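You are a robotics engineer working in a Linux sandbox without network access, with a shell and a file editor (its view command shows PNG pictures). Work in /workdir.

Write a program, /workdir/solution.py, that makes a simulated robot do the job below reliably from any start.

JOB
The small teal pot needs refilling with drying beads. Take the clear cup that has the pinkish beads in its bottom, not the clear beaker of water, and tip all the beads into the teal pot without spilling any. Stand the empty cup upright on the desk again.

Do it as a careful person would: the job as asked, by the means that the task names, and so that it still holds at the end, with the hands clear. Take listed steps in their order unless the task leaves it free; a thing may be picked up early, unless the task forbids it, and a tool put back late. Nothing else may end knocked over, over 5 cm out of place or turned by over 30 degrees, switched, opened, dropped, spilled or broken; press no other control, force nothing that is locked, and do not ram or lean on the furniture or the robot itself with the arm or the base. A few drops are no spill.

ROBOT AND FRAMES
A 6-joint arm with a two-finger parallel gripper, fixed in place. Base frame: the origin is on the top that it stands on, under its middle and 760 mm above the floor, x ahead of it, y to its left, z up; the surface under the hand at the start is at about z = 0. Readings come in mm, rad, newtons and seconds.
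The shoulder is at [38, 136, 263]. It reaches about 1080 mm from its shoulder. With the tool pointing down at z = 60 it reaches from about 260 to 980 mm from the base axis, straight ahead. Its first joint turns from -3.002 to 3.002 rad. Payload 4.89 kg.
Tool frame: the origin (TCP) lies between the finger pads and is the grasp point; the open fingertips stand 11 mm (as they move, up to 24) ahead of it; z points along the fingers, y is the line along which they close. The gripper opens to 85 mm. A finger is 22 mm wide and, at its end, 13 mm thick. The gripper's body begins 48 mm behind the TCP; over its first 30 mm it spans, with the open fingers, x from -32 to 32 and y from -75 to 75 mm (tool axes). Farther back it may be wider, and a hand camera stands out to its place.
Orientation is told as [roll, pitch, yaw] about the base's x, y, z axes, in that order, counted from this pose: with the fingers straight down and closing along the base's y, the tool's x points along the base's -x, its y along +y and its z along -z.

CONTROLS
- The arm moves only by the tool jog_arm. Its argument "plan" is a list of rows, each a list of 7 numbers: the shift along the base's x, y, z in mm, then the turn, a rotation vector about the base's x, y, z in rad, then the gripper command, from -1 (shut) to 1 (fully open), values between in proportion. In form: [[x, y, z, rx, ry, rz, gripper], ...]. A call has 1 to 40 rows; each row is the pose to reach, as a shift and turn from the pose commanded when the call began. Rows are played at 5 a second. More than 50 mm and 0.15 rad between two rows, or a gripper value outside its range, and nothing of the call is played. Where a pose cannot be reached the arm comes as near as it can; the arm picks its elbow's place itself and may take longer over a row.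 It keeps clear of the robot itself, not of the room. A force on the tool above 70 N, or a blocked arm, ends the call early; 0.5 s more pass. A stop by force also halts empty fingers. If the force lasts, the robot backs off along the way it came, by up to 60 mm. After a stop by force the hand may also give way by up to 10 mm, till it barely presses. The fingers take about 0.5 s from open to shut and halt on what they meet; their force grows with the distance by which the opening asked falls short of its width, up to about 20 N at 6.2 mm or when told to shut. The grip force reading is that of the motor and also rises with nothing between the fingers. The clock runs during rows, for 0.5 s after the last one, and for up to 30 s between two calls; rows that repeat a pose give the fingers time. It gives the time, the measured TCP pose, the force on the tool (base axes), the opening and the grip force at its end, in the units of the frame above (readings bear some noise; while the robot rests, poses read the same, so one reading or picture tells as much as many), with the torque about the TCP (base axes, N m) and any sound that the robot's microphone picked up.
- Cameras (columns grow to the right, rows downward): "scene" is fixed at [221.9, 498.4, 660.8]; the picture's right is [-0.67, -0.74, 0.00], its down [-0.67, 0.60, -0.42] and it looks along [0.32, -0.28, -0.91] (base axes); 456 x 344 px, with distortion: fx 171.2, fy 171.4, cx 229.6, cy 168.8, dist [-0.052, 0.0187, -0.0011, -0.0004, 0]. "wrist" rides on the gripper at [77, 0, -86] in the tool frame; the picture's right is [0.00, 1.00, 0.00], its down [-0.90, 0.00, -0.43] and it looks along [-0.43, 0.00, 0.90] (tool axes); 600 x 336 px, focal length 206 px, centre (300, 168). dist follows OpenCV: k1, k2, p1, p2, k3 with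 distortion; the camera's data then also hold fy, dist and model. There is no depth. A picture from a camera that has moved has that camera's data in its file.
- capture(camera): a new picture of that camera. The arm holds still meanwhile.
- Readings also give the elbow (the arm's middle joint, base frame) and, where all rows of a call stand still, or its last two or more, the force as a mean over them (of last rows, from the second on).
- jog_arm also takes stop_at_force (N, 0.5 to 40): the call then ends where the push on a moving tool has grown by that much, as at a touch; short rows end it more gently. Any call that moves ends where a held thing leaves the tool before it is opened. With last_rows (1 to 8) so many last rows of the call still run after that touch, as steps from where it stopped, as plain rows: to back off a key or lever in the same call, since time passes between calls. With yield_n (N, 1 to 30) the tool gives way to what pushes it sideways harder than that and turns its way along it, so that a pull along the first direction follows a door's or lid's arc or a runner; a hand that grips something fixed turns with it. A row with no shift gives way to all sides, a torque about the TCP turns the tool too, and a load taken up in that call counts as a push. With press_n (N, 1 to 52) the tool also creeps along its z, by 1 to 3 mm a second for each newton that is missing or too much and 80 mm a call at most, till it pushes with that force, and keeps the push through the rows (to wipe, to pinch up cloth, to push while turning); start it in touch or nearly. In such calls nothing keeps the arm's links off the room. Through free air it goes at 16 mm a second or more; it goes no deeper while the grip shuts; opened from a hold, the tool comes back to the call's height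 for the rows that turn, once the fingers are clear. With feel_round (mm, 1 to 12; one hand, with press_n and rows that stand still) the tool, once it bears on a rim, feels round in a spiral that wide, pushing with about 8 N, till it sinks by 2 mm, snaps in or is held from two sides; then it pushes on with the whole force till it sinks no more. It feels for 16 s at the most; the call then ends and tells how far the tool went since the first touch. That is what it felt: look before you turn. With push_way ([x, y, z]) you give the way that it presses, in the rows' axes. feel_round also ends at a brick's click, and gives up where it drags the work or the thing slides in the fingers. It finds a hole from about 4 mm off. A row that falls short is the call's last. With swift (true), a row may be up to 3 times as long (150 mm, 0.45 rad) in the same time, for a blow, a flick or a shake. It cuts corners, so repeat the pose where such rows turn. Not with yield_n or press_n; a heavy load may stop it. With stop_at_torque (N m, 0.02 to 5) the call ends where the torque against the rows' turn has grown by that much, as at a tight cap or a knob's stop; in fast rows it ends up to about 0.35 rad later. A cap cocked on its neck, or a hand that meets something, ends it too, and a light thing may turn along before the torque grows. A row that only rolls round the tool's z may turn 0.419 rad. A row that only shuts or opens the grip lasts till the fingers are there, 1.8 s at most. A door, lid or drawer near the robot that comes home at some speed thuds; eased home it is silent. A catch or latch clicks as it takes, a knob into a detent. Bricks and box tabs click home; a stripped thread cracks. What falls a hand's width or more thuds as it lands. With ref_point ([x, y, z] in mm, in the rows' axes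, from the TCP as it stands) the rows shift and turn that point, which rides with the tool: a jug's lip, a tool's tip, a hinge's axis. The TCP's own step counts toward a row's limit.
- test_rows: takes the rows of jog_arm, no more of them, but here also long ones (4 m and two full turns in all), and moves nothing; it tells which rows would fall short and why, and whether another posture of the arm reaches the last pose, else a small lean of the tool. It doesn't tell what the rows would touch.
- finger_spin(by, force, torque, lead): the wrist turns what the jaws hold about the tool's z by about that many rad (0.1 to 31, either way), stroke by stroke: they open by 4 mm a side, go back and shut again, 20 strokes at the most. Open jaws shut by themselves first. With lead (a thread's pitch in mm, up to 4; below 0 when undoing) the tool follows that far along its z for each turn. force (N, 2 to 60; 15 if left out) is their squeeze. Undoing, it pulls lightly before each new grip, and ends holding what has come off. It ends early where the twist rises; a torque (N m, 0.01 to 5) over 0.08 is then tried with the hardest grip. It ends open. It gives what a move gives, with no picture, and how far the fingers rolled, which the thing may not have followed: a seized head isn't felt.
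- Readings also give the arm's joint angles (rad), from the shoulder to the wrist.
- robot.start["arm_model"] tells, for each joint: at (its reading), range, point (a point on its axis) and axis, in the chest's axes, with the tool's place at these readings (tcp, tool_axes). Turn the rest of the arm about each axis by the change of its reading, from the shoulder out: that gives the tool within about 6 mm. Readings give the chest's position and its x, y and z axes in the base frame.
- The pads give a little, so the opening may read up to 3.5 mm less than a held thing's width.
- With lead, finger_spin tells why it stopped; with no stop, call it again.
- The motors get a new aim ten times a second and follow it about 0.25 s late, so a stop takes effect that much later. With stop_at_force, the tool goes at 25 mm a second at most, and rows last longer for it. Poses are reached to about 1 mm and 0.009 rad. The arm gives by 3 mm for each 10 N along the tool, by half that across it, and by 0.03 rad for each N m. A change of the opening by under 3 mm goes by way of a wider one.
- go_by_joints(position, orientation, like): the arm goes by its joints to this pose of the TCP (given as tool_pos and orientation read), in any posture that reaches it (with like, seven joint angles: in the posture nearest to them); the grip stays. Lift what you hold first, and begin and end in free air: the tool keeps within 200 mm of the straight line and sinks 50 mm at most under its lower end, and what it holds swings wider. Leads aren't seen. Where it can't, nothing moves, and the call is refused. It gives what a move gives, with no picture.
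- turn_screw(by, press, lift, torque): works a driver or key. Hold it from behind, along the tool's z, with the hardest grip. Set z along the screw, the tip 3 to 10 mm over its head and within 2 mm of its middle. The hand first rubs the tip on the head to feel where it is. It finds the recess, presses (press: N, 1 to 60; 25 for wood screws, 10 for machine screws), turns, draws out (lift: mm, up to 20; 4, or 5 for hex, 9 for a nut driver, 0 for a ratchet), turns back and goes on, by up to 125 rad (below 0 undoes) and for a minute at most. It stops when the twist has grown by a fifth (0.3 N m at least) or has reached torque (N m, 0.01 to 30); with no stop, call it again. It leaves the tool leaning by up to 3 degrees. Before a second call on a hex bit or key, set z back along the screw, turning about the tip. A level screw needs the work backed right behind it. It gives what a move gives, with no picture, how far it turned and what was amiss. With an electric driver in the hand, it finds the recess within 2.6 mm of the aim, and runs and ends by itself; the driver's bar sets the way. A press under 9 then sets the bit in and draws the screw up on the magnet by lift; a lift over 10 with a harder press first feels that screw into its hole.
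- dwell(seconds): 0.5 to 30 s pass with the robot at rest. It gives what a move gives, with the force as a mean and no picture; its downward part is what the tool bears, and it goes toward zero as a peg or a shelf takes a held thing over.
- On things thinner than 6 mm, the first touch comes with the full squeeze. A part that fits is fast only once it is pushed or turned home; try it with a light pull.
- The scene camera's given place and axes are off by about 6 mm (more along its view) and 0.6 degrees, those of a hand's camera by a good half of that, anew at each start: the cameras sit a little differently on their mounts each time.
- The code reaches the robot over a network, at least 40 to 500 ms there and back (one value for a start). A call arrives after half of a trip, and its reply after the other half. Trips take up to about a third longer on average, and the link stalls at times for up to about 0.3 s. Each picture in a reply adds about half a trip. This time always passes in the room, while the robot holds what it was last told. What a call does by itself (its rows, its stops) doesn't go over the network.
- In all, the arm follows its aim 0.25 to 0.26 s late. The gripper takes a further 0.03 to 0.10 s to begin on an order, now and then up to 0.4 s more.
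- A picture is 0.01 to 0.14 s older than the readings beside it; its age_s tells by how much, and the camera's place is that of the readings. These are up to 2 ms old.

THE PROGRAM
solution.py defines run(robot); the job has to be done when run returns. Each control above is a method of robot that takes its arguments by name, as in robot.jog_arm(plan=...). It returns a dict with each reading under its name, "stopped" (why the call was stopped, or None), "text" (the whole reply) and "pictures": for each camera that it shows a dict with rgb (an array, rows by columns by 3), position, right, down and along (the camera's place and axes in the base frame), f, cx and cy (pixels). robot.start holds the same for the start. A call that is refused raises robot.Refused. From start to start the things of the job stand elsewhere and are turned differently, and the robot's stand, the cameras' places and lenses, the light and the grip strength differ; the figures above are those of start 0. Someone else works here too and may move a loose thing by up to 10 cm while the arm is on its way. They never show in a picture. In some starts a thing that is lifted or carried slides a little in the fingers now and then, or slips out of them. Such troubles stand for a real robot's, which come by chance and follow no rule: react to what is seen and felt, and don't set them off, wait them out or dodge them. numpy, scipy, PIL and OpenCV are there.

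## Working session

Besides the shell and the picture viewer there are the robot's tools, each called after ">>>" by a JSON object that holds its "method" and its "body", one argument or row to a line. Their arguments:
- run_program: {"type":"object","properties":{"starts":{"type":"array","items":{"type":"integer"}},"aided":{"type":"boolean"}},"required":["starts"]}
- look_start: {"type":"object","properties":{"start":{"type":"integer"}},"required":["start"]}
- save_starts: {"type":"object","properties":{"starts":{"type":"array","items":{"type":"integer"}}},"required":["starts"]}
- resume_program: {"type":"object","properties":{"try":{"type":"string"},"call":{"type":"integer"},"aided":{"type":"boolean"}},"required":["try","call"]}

Start 0 reads:
time_s: 0.0
tool_pos: [410.7, 192.2, 334.1]
orientation: [0.0, 0.0, 0.0]
ft_force: [-0.9, 0.0, -0.9]
wrist_torque: [0.02, 0.0, -0.01]
grip_width: 85.2
grip_force: 0.0
joint angles: [0.159, -0.244, 0.0, 2.07, 1.827, 1.571, 0.159]
elbow: [-42.1, -11.0, 677.4]
chest position: [-0.0, -0.0, 263.2]
chest axes: [[1.0, 0.0, 0.0], [0.0, 1.0, 0.0], [0.0, 0.0, 1.0]]
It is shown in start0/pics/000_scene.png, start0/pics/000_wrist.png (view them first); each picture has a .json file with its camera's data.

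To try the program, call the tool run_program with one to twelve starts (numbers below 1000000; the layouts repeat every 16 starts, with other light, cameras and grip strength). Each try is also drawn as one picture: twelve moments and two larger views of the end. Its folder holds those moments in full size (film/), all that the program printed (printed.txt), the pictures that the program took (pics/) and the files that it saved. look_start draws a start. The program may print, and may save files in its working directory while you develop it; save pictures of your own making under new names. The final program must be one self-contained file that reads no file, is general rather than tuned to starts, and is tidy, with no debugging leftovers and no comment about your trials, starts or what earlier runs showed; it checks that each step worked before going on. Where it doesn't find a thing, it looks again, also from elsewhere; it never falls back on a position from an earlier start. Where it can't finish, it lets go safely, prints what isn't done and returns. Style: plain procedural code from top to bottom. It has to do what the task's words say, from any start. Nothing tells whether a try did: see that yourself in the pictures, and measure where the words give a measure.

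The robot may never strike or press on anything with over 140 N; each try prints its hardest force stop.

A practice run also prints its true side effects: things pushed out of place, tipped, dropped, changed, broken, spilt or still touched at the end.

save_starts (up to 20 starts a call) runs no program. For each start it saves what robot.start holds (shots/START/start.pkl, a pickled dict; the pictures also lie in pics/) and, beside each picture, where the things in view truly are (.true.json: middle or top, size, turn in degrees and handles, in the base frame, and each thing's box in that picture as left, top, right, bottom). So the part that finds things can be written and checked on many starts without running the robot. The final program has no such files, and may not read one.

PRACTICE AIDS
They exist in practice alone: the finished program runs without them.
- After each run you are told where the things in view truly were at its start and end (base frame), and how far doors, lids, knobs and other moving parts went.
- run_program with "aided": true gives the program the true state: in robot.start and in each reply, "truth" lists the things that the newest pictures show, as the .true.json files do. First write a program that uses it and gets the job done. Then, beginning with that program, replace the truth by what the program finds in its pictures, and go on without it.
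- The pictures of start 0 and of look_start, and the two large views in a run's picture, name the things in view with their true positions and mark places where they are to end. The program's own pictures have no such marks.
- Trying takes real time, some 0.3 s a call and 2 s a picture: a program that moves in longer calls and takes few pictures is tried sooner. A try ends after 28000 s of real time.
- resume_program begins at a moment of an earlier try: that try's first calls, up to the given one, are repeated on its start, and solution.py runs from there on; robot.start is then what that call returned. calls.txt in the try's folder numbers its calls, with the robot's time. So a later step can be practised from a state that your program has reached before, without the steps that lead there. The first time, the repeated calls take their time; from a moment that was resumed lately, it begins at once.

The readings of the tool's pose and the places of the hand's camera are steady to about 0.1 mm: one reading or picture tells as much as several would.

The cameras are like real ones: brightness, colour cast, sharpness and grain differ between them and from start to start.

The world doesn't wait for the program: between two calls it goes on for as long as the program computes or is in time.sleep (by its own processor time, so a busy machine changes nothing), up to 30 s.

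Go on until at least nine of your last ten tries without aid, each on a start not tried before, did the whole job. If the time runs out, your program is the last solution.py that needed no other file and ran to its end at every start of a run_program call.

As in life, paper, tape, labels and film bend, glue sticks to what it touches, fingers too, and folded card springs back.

```bash
cd /workdir; ls -laR . | head -50; cat start0/pics/*.json; nproc; python3 -c "import cv2, scipy, numpy; print(cv2.__version__, scipy.__version__, numpy.__version__)"
```

```text
.:
total 16
drwxr-xr-x  4 agent agent 4096 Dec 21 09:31 .
drwxr-xr-x 22 root  root  4096 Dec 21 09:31 ..
drwxr-xr-x  2 agent agent 4096 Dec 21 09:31 pics
drwxr-xr-x  3 agent agent 4096 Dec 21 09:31 start0

./pics:
total 8
drwxr-xr-x 2 agent agent 4096 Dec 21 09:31 .
drwxr-xr-x 4 agent agent 4096 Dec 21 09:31 ..

./start0:
total 12
drwxr-xr-x 3 agent agent 4096 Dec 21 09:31 .
drwxr-xr-x 4 agent agent 4096 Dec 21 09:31 ..
drwxr-xr-x 2 agent agent 4096 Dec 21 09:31 pics

./start0/pics:
total 540
drwxr-xr-x 2 agent agent   4096 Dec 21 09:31 .
drwxr-xr-x 3 agent agent   4096 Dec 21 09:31 ..
-rw-r--r-- 1 agent agent    274 Jan  1  1970 000_scene.json
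-rw-r--r-- 1 agent agent 234832 Jan  1  1970 000_scene.png
-rw-r--r-- 1 agent agent    192 Jan  1  1970 000_wrist.json
-rw-r--r-- 1 agent agent 296207 Jan  1  1970 000_wrist.png
{"position": [221.9, 498.4, 660.8], "right": [-0.6676, -0.7445, 0.0], "down": [-0.674, 0.6044, -0.4247], "along": [0.3162, -0.2836, -0.9053], "f": 171.2, "cx": 229.6, "cy": 168.8, "fy": 171.4, "dist": [-0.052, 0.0187, -0.0011, -0.0004, 0], "model": "radial", "age_s": 0.026}{"position": [334.0, 191.5, 420.7], "right": [-0.0001, 1.0, -0.0005], "down": [0.9033, 0.0003, 0.429], "along": [0.429, -0.0005, -0.9033], "f": 205.9, "cx": 300.0, "cy": 168.0, "age_s": 0.034}2
4.12.0 1.16.1 2.3.5
```

View /workdir/start0/pics/000_scene.png

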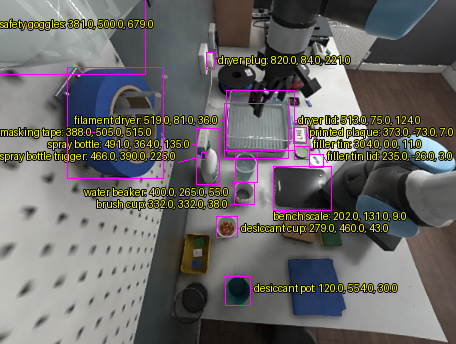

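View /workdir/start0/pics/000_wrist.png

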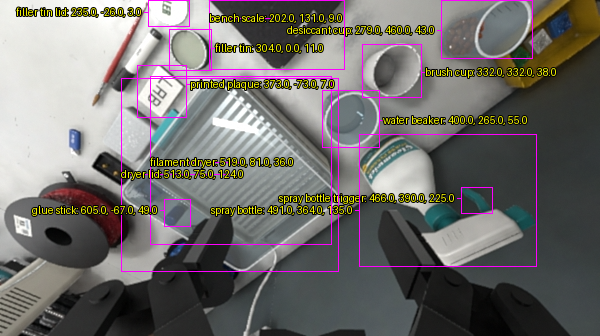

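>>> {"method": "save_starts", "body": {
  "starts": [0,1,2,3,4,5,6,7,8,9,10,11,12,13,14,15]
}}

```text
shots/0: start.pkl, pics/000_scene.true.json, pics/000_wrist.true.json
shots/1: start.pkl, pics/000_scene.true.json, pics/000_wrist.true.json
shots/2: start.pkl, pics/000_scene.true.json, pics/000_wrist.true.json
shots/3: start.pkl, pics/000_scene.true.json, pics/000_wrist.true.json
shots/4: start.pkl, pics/000_scene.true.json, pics/000_wrist.true.json
shots/5: start.pkl, pics/000_scene.true.json, pics/000_wrist.true.json
shots/6: start.pkl, pics/000_scene.true.json, pics/000_wrist.true.json
shots/7: start.pkl, pics/000_scene.true.json, pics/000_wrist.true.json
shots/8: start.pkl, pics/000_scene.true.json, pics/000_wrist.true.json
shots/9: start.pkl, pics/000_scene.true.json, pics/000_wrist.true.json
shots/10: start.pkl, pics/000_scene.true.json, pics/000_wrist.true.json
shots/11: start.pkl, pics/000_scene.true.json, pics/000_wrist.true.json
shots/12: start.pkl, pics/000_scene.true.json, pics/000_wrist.true.json
shots/13: start.pkl, pics/000_scene.true.json, pics/000_wrist.true.json
shots/14: start.pkl, pics/000_scene.true.json, pics/000_wrist.true.json
shots/15: start.pkl, pics/000_scene.true.json, pics/000_wrist.true.json
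```

>>> {"method": "look_start", "body": {
  "start": 1
}}

```text
time_s: 0.0
tool_pos: [301.1, 413.8, 434.0]
orientation: [0.0, 0.0, 0.0]
ft_force: [-0.1, 0.0, 0.1]
wrist_torque: [0.0, 0.03, -0.02]
grip_width: 85.2
grip_force: 0.0
joint angles: [0.759, -0.075, 0.0, 1.674, 1.599, 1.571, 0.759]
elbow: [31.6, -15.8, 686.8]
chest position: [0.0, -0.0, 262.9]
chest axes: [[1.0, 0.0, 0.0], [0.0, 1.0, 0.0], [0.0, 0.0, 1.0]]
pictures: runs/002_start1/pics/000_scene.png, runs/002_start1/pics/000_wrist.png
```

```bash
cd /workdir; ls -R shots/0 runs; cat shots/0/pics/000_scene.true.json; echo; cat shots/0/pics/000_wrist.true.json; python3 -c "
import pickle
s=pickle.load(open('shots/0/start.pkl','rb'))
for k,v in s.items():
    if k=='pictures':
        for c,p in v.items(): print(c,{a:(b if a!='rgb' else b.shape) for a,b in p.items()})
    else: print(k,v)
"
```

```text
runs:
002_start1

runs/002_start1:
pics

runs/002_start1/pics:
000_scene.json
000_scene.png
000_wrist.json
000_wrist.png

shots/0:
pics
start.pkl

shots/0/pics:
000_scene.json
000_scene.png
000_scene.true.json
000_wrist.json
000_wrist.png
000_wrist.true.json
{"time_s": 0.0, "things": [{"name": "desiccant cup", "centre": [279.0, 460.0, 43.0], "size": [68.0, 66.0, 85.0], "yaw": -118.0, "tilt": 0, "foot_top_z": [0.0, 85.0], "box": [216, 216, 237, 237]}, {"name": "desiccant pot", "centre": [120.0, 554.0, 30.0], "size": [72.0, 70.0, 60.0], "yaw": 156.0, "tilt": 0, "foot_top_z": [0.0, 60.0], "box": [225, 276, 250, 305]}, {"name": "spray bottle trigger", "centre": [466.0, 390.0, 225.0], "handles": [[461.0, 395.0, 220.0]], "moves": "turns", "axis": [-0.71, -0.71, 0.0], "pivot": [468.0, 387.0, 248.0], "now": -0.0, "shut_open": [0.0, 20.0], "box": [201, 152, 206, 159]}, {"name": "dryer lid", "centre": [513.0, 75.0, 124.0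], "handles": [[416.0, -23.0, 97.0]], "moves": "turns", "axis": [-0.71, 0.71, 0.0], "pivot": [610.0, 171.0, 73.0], "now": -0.0, "shut_open": [0.0, 95.0], "box": [226, 90, 294, 150]}, {"name": "water beaker", "centre": [400.0, 265.0, 55.0], "size": [80.0, 78.0, 110.0], "yaw": -45.0, "tilt": 0, "foot_top_z": [0.0, 110.0], "box": [235, 153, 257, 182]}, {"name": "spray bottle", "centre": [491.0, 364.0, 135.0], "size": [111.0, 58.0, 270.0], "yaw": -45.0, "tilt": 0, "foot_top_z": [0.0, 270.0], "box": [196, 128, 219, 184]}, {"name": "filament dryer", "centre": [519.0, 81.0, 36.0], "size": [256.0, 265.0, 72.0], "yaw": -45.0, "tilt": 0, "foot_top_z": [0.0, 72.0], "box": [224, 103, 288, 158]}, {"name": "brush cup", "centre": [332.0, 332.0, 38.0], "size": [72.0, 70.0, 75.0], "yaw": -45.0, "tilt": 0, "foot_top_z": [0.0, 75.0], "box": [234, 182, 254, 204]}, {"name": "masking tape", "centre": [388.0, 505.0, 515.0], "size": [112.0, 112.0, 25.0], "yaw": 124.0, "tilt": 93, "foot_top_z": [445.0, 584.0], "box": [67, 67, 163, 178]}, {"name": "bench scale", "centre": [202.0, 131.0, 9.0], "size": [170.0, 220.0, 18.0], "yaw": -45.0, "tilt": 0, "foot_top_z": [0.0, 18.0], "box": [273, 166, 331, 210]}, {"name": "filler tin", "centre": [304.0, 0.0, 11.0], "size": [60.0, 60.0, 22.0], "yaw": -45.0, "tilt": 0, "foot_top_z": [0.0, 22.0], "box": [294, 146, 309, 159]}, {"name": "printed plaque", "centre": [373.0, -73.0, 7.0], "size": [80.0, 50.0, 14.0], "yaw": -45.0, "tilt": 0, "foot_top_z": [0.0, 14.0], "box": [293, 127, 306, 143]}, {"name": "glue stick", "centre": [605.0, -67.0, 49.0], "size": [25.0, 24.0, 97.0], "yaw": -45.0, "tilt": 0, "foot_top_z": [0.0, 97.0]}, {"name": "filler tin lid", "centre": [235.0, -26.0, 3.0], "size": [63.0, 61.0, 5.0], "yaw": -20.0, "tilt": 0, "foot_top_z": [0.0, 5.0], "box":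 [309, 154, 323, 167]}, {"name": "safety goggles", "centre": [381.0, 500.0, 679.0], "size": [164.0, 159.0, 76.0], "yaw": 135.0, "tilt": 100, "foot_top_z": [594.0, 764.0], "box": [-19, -21, 145, 74]}, {"name": "dryer plug", "centre": [820.0, 84.0, 221.0], "size": [47.0, 46.0, 24.0], "yaw": -45.0, "tilt": 90, "foot_top_z": [198.0, 244.0], "box": [206, 52, 214, 69]}]}
{"time_s": 0.0, "things": [{"name": "desiccant cup", "centre": [279.0, 460.0, 43.0], "size": [68.0, 66.0, 85.0], "yaw": -118.0, "tilt": 0, "foot_top_z": [0.0, 85.0], "box": [441, 0, 532, 58]}, {"name": "desiccant pot", "centre": [120.0, 554.0, 30.0], "size": [72.0, 70.0, 60.0], "yaw": 156.0, "tilt": 0, "foot_top_z": [0.0, 60.0]}, {"name": "spray bottle trigger", "centre": [466.0, 390.0, 225.0], "handles": [[461.0, 395.0, 220.0]], "moves": "turns", "axis": [-0.71, -0.71, 0.0], "pivot": [468.0, 387.0, 248.0], "now": -0.0, "shut_open": [0.0, 20.0], "box": [461, 187, 492, 213]}, {"name": "dryer lid", "centre": [513.0, 75.0, 124.0], "handles": [[416.0, -23.0, 97.0]], "moves": "turns", "axis": [-0.71, 0.71, 0.0], "pivot": [610.0, 171.0, 73.0], "now": -0.0, "shut_open": [0.0, 95.0], "box": [121, 78, 338, 271]}, {"name": "water beaker", "centre": [400.0, 265.0, 55.0], "size": [80.0, 78.0, 110.0], "yaw": -45.0, "tilt": 0, "foot_top_z": [0.0, 110.0], "box": [322, 90, 379, 147]}, {"name": "spray bottle", "centre": [491.0, 364.0, 135.0], "size": [111.0, 58.0, 270.0], "yaw": -45.0, "tilt": 0, "foot_top_z": [0.0, 270.0], "box": [359, 134, 536, 266]}, {"name": "filament dryer", "centre": [519.0, 81.0, 36.0], "size": [256.0, 265.0, 72.0], "yaw": -45.0, "tilt": 0, "foot_top_z": [0.0, 72.0], "box": [150, 76, 331, 244]}, {"name": "brush cup", "centre": [332.0, 332.0, 38.0], "size": [72.0, 70.0, 75.0], "yaw": -45.0, "tilt": 0, "foot_top_z":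 [0.0, 75.0], "box": [362, 44, 421, 97]}, {"name": "masking tape", "centre": [388.0, 505.0, 515.0], "size": [112.0, 112.0, 25.0], "yaw": 124.0, "tilt": 93, "foot_top_z": [445.0, 584.0]}, {"name": "bench scale", "centre": [202.0, 131.0, 9.0], "size": [170.0, 220.0, 18.0], "yaw": -45.0, "tilt": 0, "foot_top_z": [0.0, 18.0], "box": [209, 0, 344, 69]}, {"name": "filler tin", "centre": [304.0, 0.0, 11.0], "size": [60.0, 60.0, 22.0], "yaw": -45.0, "tilt": 0, "foot_top_z": [0.0, 22.0], "box": [169, 29, 211, 70]}, {"name": "printed plaque", "centre": [373.0, -73.0, 7.0], "size": [80.0, 50.0, 14.0], "yaw": -45.0, "tilt": 0, "foot_top_z": [0.0, 14.0], "box": [137, 65, 186, 117]}, {"name": "glue stick", "centre": [605.0, -67.0, 49.0], "size": [25.0, 24.0, 97.0], "yaw": -45.0, "tilt": 0, "foot_top_z": [0.0, 97.0], "box": [164, 199, 190, 226]}, {"name": "filler tin lid", "centre": [235.0, -26.0, 3.0], "size": [63.0, 61.0, 5.0], "yaw": -20.0, "tilt": 0, "foot_top_z": [0.0, 5.0], "box": [148, 0, 189, 26]}, {"name": "safety goggles", "centre": [381.0, 500.0, 679.0], "size": [164.0, 159.0, 76.0], "yaw": 135.0, "tilt": 100, "foot_top_z": [594.0, 764.0]}, {"name": "dryer plug", "centre": [820.0, 84.0, 221.0], "size": [47.0, 46.0, 24.0], "yaw": -45.0, "tilt": 90, "foot_top_z": [198.0, 244.0]}]}stopped None
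text time_s: 0.0
tool_pos: [410.7, 192.2, 334.1]
orientation: [0.0, 0.0, 0.0]
ft_force: [-0.9, 0.0, -0.9]
wrist_torque: [0.02, 0.0, -0.01]
grip_width: 85.2
grip_force: 0.0
joint angles: [0.159, -0.244, 0.0, 2.07, 1.827, 1.571, 0.159]
elbow: [-42.1, -11.0, 677.4]
chest position: [-0.0, -0.0, 263.2]
chest axes: [[1.0, 0.0, 0.0], [0.0, 1.0, 0.0], [0.0, 0.0, 1.0]]
time_s 0.0
tool_pos [410.7, 192.2, 334.1]
orientation [0.0, 0.0, 0.0]
ft_force [-0.9, 0.0, -0.9]
wrist_torque [0.02, 0.0, -0.01]
grip_width 85.2
grip_force 0.0
joint angles [0.159, -0.244, 0.0, 2.07, 1.827, 1.571, 0.159]
elbow [-42.1, -11.0, 677.4]
chest position [-0.0, -0.0, 263.2]
chest axes [[1.0, 0.0, 0.0], [0.0, 1.0, 0.0], [0.0, 0.0, 1.0]]
scene {'position': array([221.9, 498.4, 660.8]), 'right': array([-0.6676, -0.7445,  0.    ]), 'down': array([-0.674 ,  0.6044, -0.4247]), 'along': array([ 0.3162, -0.2836, -0.9053]), 'f': 171.2, 'cx': 229.6, 'cy': 168.8, 'fy': 171.4, 'dist': array([-0.052 ,  0.0187, -0.0011, -0.0004,  0.    ]), 'model': 'radial', 'age_s': 0.026, 'rgb': (344, 456, 3)}
wrist {'position': array([334. , 191.5, 420.7]), 'right': array([-1.e-04,  1.e+00, -5.e-04]), 'down': array([9.033e-01, 3.000e-04, 4.290e-01]), 'along': array([ 4.290e-01, -5.000e-04, -9.033e-01]), 'f': 205.9, 'cx': 300.0, 'cy': 168.0, 'age_s': 0.034, 'rgb': (336, 600, 3)}
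arm_model {'at': [0.15952, -0.24382, 0.0, 2.07066, 1.82684, 1.5708, 0.15952], 'range': [[-2.96706, 2.96706], [-1.65806, 1.95477], [0.0, 0.0], [0.03491, 2.86234], [-1.15192, 4.76475], [-2.96706, 2.96706], [-3.05433, 3.05433]], 'point': [[60.0, 0.0, 0.0], [38.1, 136.2, 0.0], [38.1, 136.2, 0.0], [-42.4, -9.4, 412.5], [332.0, 50.8, 313.2], [311.8, 176.2, 313.2], [410.6, 192.1, 213.2]], 'axis': [[0.0, 0.0, 1.0], [-0.1588, 0.9873, 0.0], [0.0, 0.0, 0.0], [-0.1588, 0.9873, 0.0], [0.1588, -0.9873, 0.0], [-0.9873, -0.1588, 0.0], [0.0, 0.0001, -1.0]], 'slides': [False, False, False, False, False, False, False], 'tcp': [410.5, 192.1, 71.2], 'tool_axes': [[-1.0, 0.0, 0.0], [0.0, 1.0, 0.0001], [0.0, 0.0001, -1.0]]}
```

View /workdir/runs/002_start1/pics/000_scene.png

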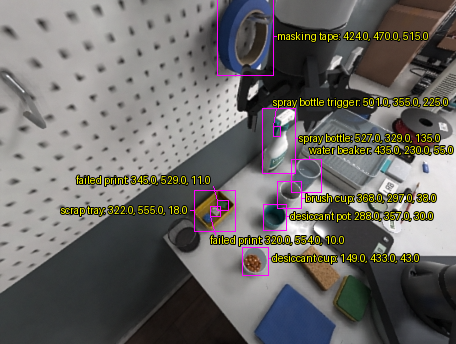

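View /workdir/runs/002_start1/pics/000_wrist.png

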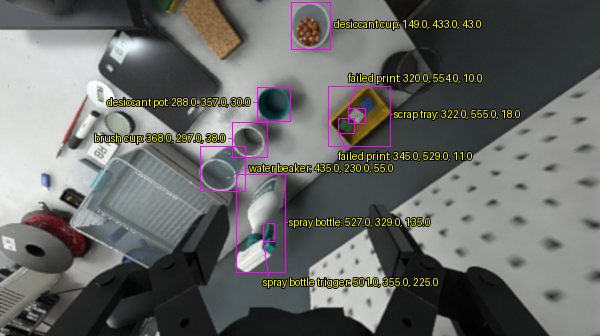

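```bash
cd /workdir; mkdir -p dev; cat > dev/ov.py <<'E'
import pickle, json, numpy as np, cv2
ims=[];wr=[]
for i in range(16):
    s=pickle.load(open(f'shots/{i}/start.pkl','rb'))
    t={x['name']:x for x in json.load(open(f'shots/{i}/pics/000_scene.true.json'))['things']}
    t.update({x['name']:x for x in json.load(open(f'shots/{i}/pics/000_wrist.true.json'))['things']})
    p=s['pictures']['scene']
    print(i,'tool',s['tool_pos'],s['orientation'],'cam',p['position'],p['along'],round(p['f']),p['rgb'].shape, 'wf',s['pictures']['wrist']['f'],s['pictures']['wrist']['rgb'].shape,s['chest position'])
    for n in ['desiccant cup','desiccant pot','water beaker','brush cup','spray bottle','scrap tray','masking tape','safety goggles','bench scale']:
        if n in t: print('    ',n,t[n]['centre'],t[n]['size'],t[n]['yaw'],t[n]['foot_top_z'])
    ims.append(cv2.resize(p['rgb'],(456,344)));wr.append(cv2.resize(s['pictures']['wrist']['rgb'],(600,336)))
cv2.imwrite('dev/sc.png',np.vstack([np.hstack(ims[r*4:r*4+4]) for r in range(4)])[...,::-1])
cv2.imwrite('dev/wr.png',np.vstack([np.hstack(wr[r*3:r*3+3]) for r in range(5)])[...,::-1])
E
python3 dev/ov.py
```

```text
0 tool [410.7, 192.2, 334.1] [0.0, 0.0, 0.0] cam [221.9 498.4 660.8] [ 0.3162 -0.2836 -0.9053] 171 (344, 456, 3) wf 205.9 (336, 600, 3) [-0.0, -0.0, 263.2]
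     desiccant cup [279.0, 460.0, 43.0] [68.0, 66.0, 85.0] -118.0 [0.0, 85.0]
     desiccant pot [120.0, 554.0, 30.0] [72.0, 70.0, 60.0] 156.0 [0.0, 60.0]
     water beaker [400.0, 265.0, 55.0] [80.0, 78.0, 110.0] -45.0 [0.0, 110.0]
     brush cup [332.0, 332.0, 38.0] [72.0, 70.0, 75.0] -45.0 [0.0, 75.0]
     spray bottle [491.0, 364.0, 135.0] [111.0, 58.0, 270.0] -45.0 [0.0, 270.0]
     masking tape [388.0, 505.0, 515.0] [112.0, 112.0, 25.0] 124.0 [445.0, 584.0]
     safety goggles [381.0, 500.0, 679.0] [164.0, 159.0, 76.0] 135.0 [594.0, 764.0]
     bench scale [202.0, 131.0, 9.0] [170.0, 220.0, 18.0] -45.0 [0.0, 18.0]
1 tool [301.1, 413.8, 434.0] [0.0, 0.0, 0.0] cam [ 53.4 500.  661.4] [ 0.5739  0.0063 -0.8189] 194 (344, 456, 3) wf 205.9 (336, 600, 3) [0.0, -0.0, 262.9]
     desiccant cup [149.0, 433.0, 43.0] [68.0, 66.0, 85.0] 125.0 [0.0, 85.0]
     desiccant pot [288.0, 357.0, 30.0] [72.0, 70.0, 60.0] 102.0 [0.0, 60.0]
     water beaker [435.0, 230.0, 55.0] [80.0, 78.0, 110.0] -45.0 [0.0, 110.0]
     brush cup [368.0, 297.0, 38.0] [72.0, 70.0, 75.0] -45.0 [0.0, 75.0]
     spray bottle [527.0, 329.0, 135.0] [111.0, 58.0, 270.0] -45.0 [0.0, 270.0]
     scrap tray [322.0, 555.0, 18.0] [120.0, 85.0, 35.0] -45.0 [0.0, 35.0]
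     masking tape [424.0, 470.0, 515.0] [112.0, 112.0, 25.0] 124.0 [445.0, 584.0]
2 tool [51.5, 503.4, 337.0] [0.0, 0.0, 0.0] cam [ 399.  -494.7  663.9] [-0.1707  0.9045 -0.3909] 252 (344, 456, 3) wf 205.9 (336, 600, 3) [-0.1, -0.1, 263.1]
     desiccant cup [101.0, 499.0, 43.0] [68.0, 66.0, 85.0] -3.0 [0.0, 85.0]
     desiccant pot [226.0, 392.0, 30.0] [72.0, 70.0, 60.0] 56.0 [0.0, 60.0]
     scrap tray [322.0, 555.0, 18.0] [120.0, 85.0, 35.0] -45.0 [0.0, 35.0]
     masking tape [208.0, 685.0, 717.0] [112.0, 112.0, 25.0] 124.0 [648.0, 786.0]
3 tool [155.1, 489.7, 389.1] [0.0, 0.0, 0.0] cam [ 221.1 -496.   822. ] [ 0.1857  0.6832 -0.7062] 243 (344, 456, 3) wf 205.9 (336, 600, 3) [0.0, 0.0, 263.0]
     desiccant cup [165.0, 501.0, 43.0] [68.0, 66.0, 85.0] -86.0 [0.0, 85.0]
     desiccant pot [257.0, 397.0, 30.0] [72.0, 70.0, 60.0] -46.0 [0.0, 60.0]
     scrap tray [322.0, 555.0, 18.0] [120.0, 85.0, 35.0] -45.0 [0.0, 35.0]
     masking tape [208.0, 685.0, 717.0] [112.0, 112.0, 25.0] 124.0 [648.0, 786.0]
     safety goggles [416.0, 465.0, 679.0] [164.0, 159.0, 76.0] 135.0 [594.0, 764.0]
4 tool [271.3, 496.7, 384.7] [0.0, 0.0, 0.002] cam [ 53.  498.2 661.4] [ 0.5165 -0.3112 -0.7977] 250 (344, 456, 3) wf 205.9 (336, 600, 3) [-0.1, -0.1, 263.1]
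     desiccant cup [238.0, 473.0, 43.0] [68.0, 66.0, 85.0] -50.0 [0.0, 85.0]
     desiccant pot [220.0, 332.0, 30.0] [72.0, 70.0, 60.0] -27.0 [0.0, 60.0]
     brush cup [368.0, 297.0, 38.0] [72.0, 70.0, 75.0] -45.0 [0.0, 75.0]
     spray bottle [527.0, 329.0, 135.0] [111.0, 58.0, 270.0] -45.0 [0.0, 270.0]
     scrap tray [322.0, 555.0, 18.0] [120.0, 85.0, 35.0] -45.0 [0.0, 35.0]
5 tool [-249.4, 522.7, 337.9] [0.0, 0.0, -0.002] cam [ 48.2 647.3 661.3] [-0.3142 -0.4584 -0.8314] 207 (344, 456, 3) wf 205.9 (336, 600, 3) [-0.1, 0.0, 263.1]
     desiccant cup [78.0, 526.0, 43.0] [68.0, 66.0, 85.0] 61.0 [0.0, 85.0]
     desiccant pot [223.0, 450.0, 30.0] [72.0, 70.0, 60.0] -77.0 [0.0, 60.0]
6 tool [-67.7, 471.1, 383.2] [0.0, 0.0, 0.0] cam [217.4 498.7 661.1] [-0.4346 -0.231  -0.8705] 207 (344, 456, 3) wf 205.9 (336, 600, 3) [0.2, 0.0, 262.9]
     desiccant cup [140.0, 557.0, 43.0] [68.0, 66.0, 85.0] 176.0 [0.0, 85.0]
     desiccant pot [248.0, 466.0, 30.0] [72.0, 70.0, 60.0] 47.0 [0.0, 60.0]
7 tool [449.0, 288.9, 379.9] [0.0, 0.0, 0.0] cam [ 52.8 499.7 821.1] [ 0.4875 -0.0487 -0.8718] 219 (344, 456, 3) wf 205.9 (336, 600, 3) [0.1, -0.1, 263.1]
     desiccant cup [136.0, 550.0, 43.0] [68.0, 66.0, 85.0] 147.0 [0.0, 85.0]
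     desiccant pot [252.0, 352.0, 30.0] [72.0, 70.0, 60.0] -12.0 [0.0, 60.0]
     water beaker [435.0, 230.0, 55.0] [80.0, 78.0, 110.0] -45.0 [0.0, 110.0]
     brush cup [368.0, 297.0, 38.0] [72.0, 70.0, 75.0] -45.0 [0.0, 75.0]
     spray bottle [527.0, 329.0, 135.0] [111.0, 58.0, 270.0] -45.0 [0.0, 270.0]
     masking tape [424.0, 470.0, 515.0] [112.0, 112.0, 25.0] 124.0 [445.0, 584.0]
     safety goggles [416.0, 465.0, 679.0] [164.0, 159.0, 76.0] 135.0 [594.0, 764.0]
8 tool [472.1, 305.5, 368.1] [0.0, 0.002, 0.002] cam [ 51.1 647.3 821.1] [ 0.1952 -0.4663 -0.8628] 243 (344, 456, 3) wf 205.9 (336, 600, 3) [-0.0, -0.0, 263.1]
     desiccant cup [136.0, 569.0, 43.0] [68.0, 66.0, 85.0] -16.0 [0.0, 85.0]
     desiccant pot [182.0, 426.0, 30.0] [72.0, 70.0, 60.0] 104.0 [0.0, 60.0]
     water beaker [399.0, 265.0, 55.0] [80.0, 78.0, 110.0] -45.0 [0.0, 110.0]
     brush cup [332.0, 332.0, 38.0] [72.0, 70.0, 75.0] -45.0 [0.0, 75.0]
     spray bottle [491.0, 364.0, 135.0] [111.0, 58.0, 270.0] -45.0 [0.0, 270.0]
     masking tape [388.0, 505.0, 515.0] [112.0, 112.0, 25.0] 124.0 [445.0, 584.0]
     safety goggles [381.0, 500.0, 679.0] [164.0, 159.0, 76.0] 135.0 [594.0, 764.0]
9 tool [168.6, 423.4, 384.2] [0.0, 0.0, 0.0] cam [ 50.8 647.2 661.1] [ 0.1326 -0.4838 -0.8651] 238 (344, 456, 3) wf 205.9 (336, 600, 3) [-0.0, 0.0, 262.9]
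     desiccant cup [57.0, 493.0, 43.0] [68.0, 66.0, 85.0] 98.0 [0.0, 85.0]
     desiccant pot [308.0, 387.0, 30.0] [72.0, 70.0, 60.0] 86.0 [0.0, 60.0]
     brush cup [368.0, 297.0, 38.0] [72.0, 70.0, 75.0] -45.0 [0.0, 75.0]
     scrap tray [322.0, 555.0, 18.0] [120.0, 85.0, 35.0] -45.0 [0.0, 35.0]
     masking tape [424.0, 470.0, 515.0] [112.0, 112.0, 25.0] 124.0 [445.0, 584.0]
10 tool [424.1, 159.4, 311.0] [0.0, 0.0, 0.0] cam [221.4 498.1 660.8] [ 0.2483 -0.3248 -0.9126] 190 (344, 456, 3) wf 205.9 (336, 600, 3) [-0.1, 0.0, 263.0]
     desiccant cup [71.0, 490.0, 43.0] [68.0, 66.0, 85.0] 160.0 [0.0, 85.0]
     desiccant pot [433.0, 444.0, 30.0] [72.0, 70.0, 60.0] 43.0 [0.0, 60.0]
     water beaker [435.0, 230.0, 55.0] [80.0, 78.0, 110.0] -45.0 [0.0, 110.0]
     brush cup [368.0, 297.0, 38.0] [72.0, 70.0, 75.0] -45.0 [0.0, 75.0]
     spray bottle [527.0, 329.0, 135.0] [111.0, 58.0, 270.0] -45.0 [0.0, 270.0]
     masking tape [424.0, 470.0, 515.0] [112.0, 112.0, 25.0] 124.0 [445.0, 584.0]
     bench scale [237.0, 95.0, 9.0] [170.0, 220.0, 18.0] -45.0 [0.0, 18.0]
11 tool [-43.0, 556.8, 369.7] [0.0, 0.0, 0.0] cam [ 400.  -642.9  822.8] [ 0.0079  0.9055 -0.4243] 205 (344, 456, 3) wf 205.9 (336, 600, 3) [-0.1, -0.1, 262.9]
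     desiccant cup [187.0, 388.0, 43.0] [68.0, 66.0, 85.0] 149.0 [0.0, 85.0]
     desiccant pot [395.0, 451.0, 30.0] [72.0, 70.0, 60.0] -105.0 [0.0, 60.0]
     masking tape [208.0, 685.0, 717.0] [112.0, 112.0, 25.0] 124.0 [648.0, 786.0]
12 tool [310.2, 233.0, 410.1] [0.0, 0.0, 0.0] cam [221.7 497.7 661. ] [ 0.2971 -0.3856 -0.8735] 183 (344, 456, 3) wf 205.9 (336, 600, 3) [0.0, 0.1, 263.0]
     desiccant cup [205.0, 470.0, 43.0] [68.0, 66.0, 85.0] 136.0 [0.0, 85.0]
     desiccant pot [239.0, 363.0, 30.0] [72.0, 70.0, 60.0] 119.0 [0.0, 60.0]
     water beaker [435.0, 230.0, 55.0] [80.0, 78.0, 110.0] -45.0 [0.0, 110.0]
     brush cup [368.0, 297.0, 38.0] [72.0, 70.0, 75.0] -45.0 [0.0, 75.0]
     spray bottle [527.0, 329.0, 135.0] [111.0, 58.0, 270.0] -45.0 [0.0, 270.0]
     masking tape [424.0, 470.0, 515.0] [112.0, 112.0, 25.0] 124.0 [445.0, 584.0]
     safety goggles [416.0, 465.0, 679.0] [164.0, 159.0, 76.0] 135.0 [594.0, 764.0]
     bench scale [237.0, 95.0, 9.0] [170.0, 220.0, 18.0] -45.0 [0.0, 18.0]
13 tool [458.1, -397.3, 343.1] [0.0, 0.0, 0.0] cam [402.8 495.8 663.2] [ 0.4806 -0.7234 -0.4957] 224 (344, 456, 3) wf 205.9 (336, 600, 3) [0.2, -0.1, 262.9]
     desiccant cup [725.0, 182.0, 43.0] [68.0, 66.0, 85.0] 131.0 [0.0, 85.0]
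     desiccant pot [675.0, -145.0, 30.0] [72.0, 70.0, 60.0] 36.0 [0.0, 60.0]
     water beaker [513.0, -152.0, 55.0] [80.0, 78.0, 110.0] -135.0 [0.0, 110.0]
     spray bottle [612.0, -244.0, 135.0] [111.0, 58.0, 270.0] -135.0 [0.0, 270.0]
     masking tape [752.0, -141.0, 515.0] [112.0, 112.0, 25.0] 34.0 [445.0, 584.0]
14 tool [211.4, 379.3, 423.9] [0.0, 0.0, 0.0] cam [ 51.6 646.1 662.1] [ 0.279  -0.6765 -0.6816] 226 (344, 456, 3) wf 205.9 (336, 600, 3) [0.1, -0.0, 263.0]
     desiccant cup [214.0, 407.0, 43.0] [68.0, 66.0, 85.0] 98.0 [0.0, 85.0]
     desiccant pot [403.0, 454.0, 30.0] [72.0, 70.0, 60.0] 124.0 [0.0, 60.0]
     brush cup [368.0, 297.0, 38.0] [72.0, 70.0, 75.0] -45.0 [0.0, 75.0]
     masking tape [424.0, 470.0, 515.0] [112.0, 112.0, 25.0] 124.0 [445.0, 584.0]
     safety goggles [416.0, 465.0, 679.0] [164.0, 159.0, 76.0] 135.0 [594.0, 764.0]
15 tool [87.2, 541.4, 390.0] [0.0, 0.0, 0.0] cam [ 223.7 -492.8  660.4] [ 0.3735  0.7237 -0.5802] 190 (344, 456, 3) wf 205.9 (336, 600, 3) [0.2, -0.1, 263.1]
     desiccant cup [205.0, 513.0, 43.0] [68.0, 66.0, 85.0] -141.0 [0.0, 85.0]
     desiccant pot [191.0, 372.0, 30.0] [72.0, 70.0, 60.0] 28.0 [0.0, 60.0]
     scrap tray [322.0, 555.0, 18.0] [120.0, 85.0, 35.0] -45.0 [0.0, 35.0]
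     masking tape [208.0, 685.0, 717.0] [112.0, 112.0, 25.0] 124.0 [648.0, 786.0]
     safety goggles [416.0, 465.0, 679.0] [164.0, 159.0, 76.0] 135.0 [594.0, 764.0]
```

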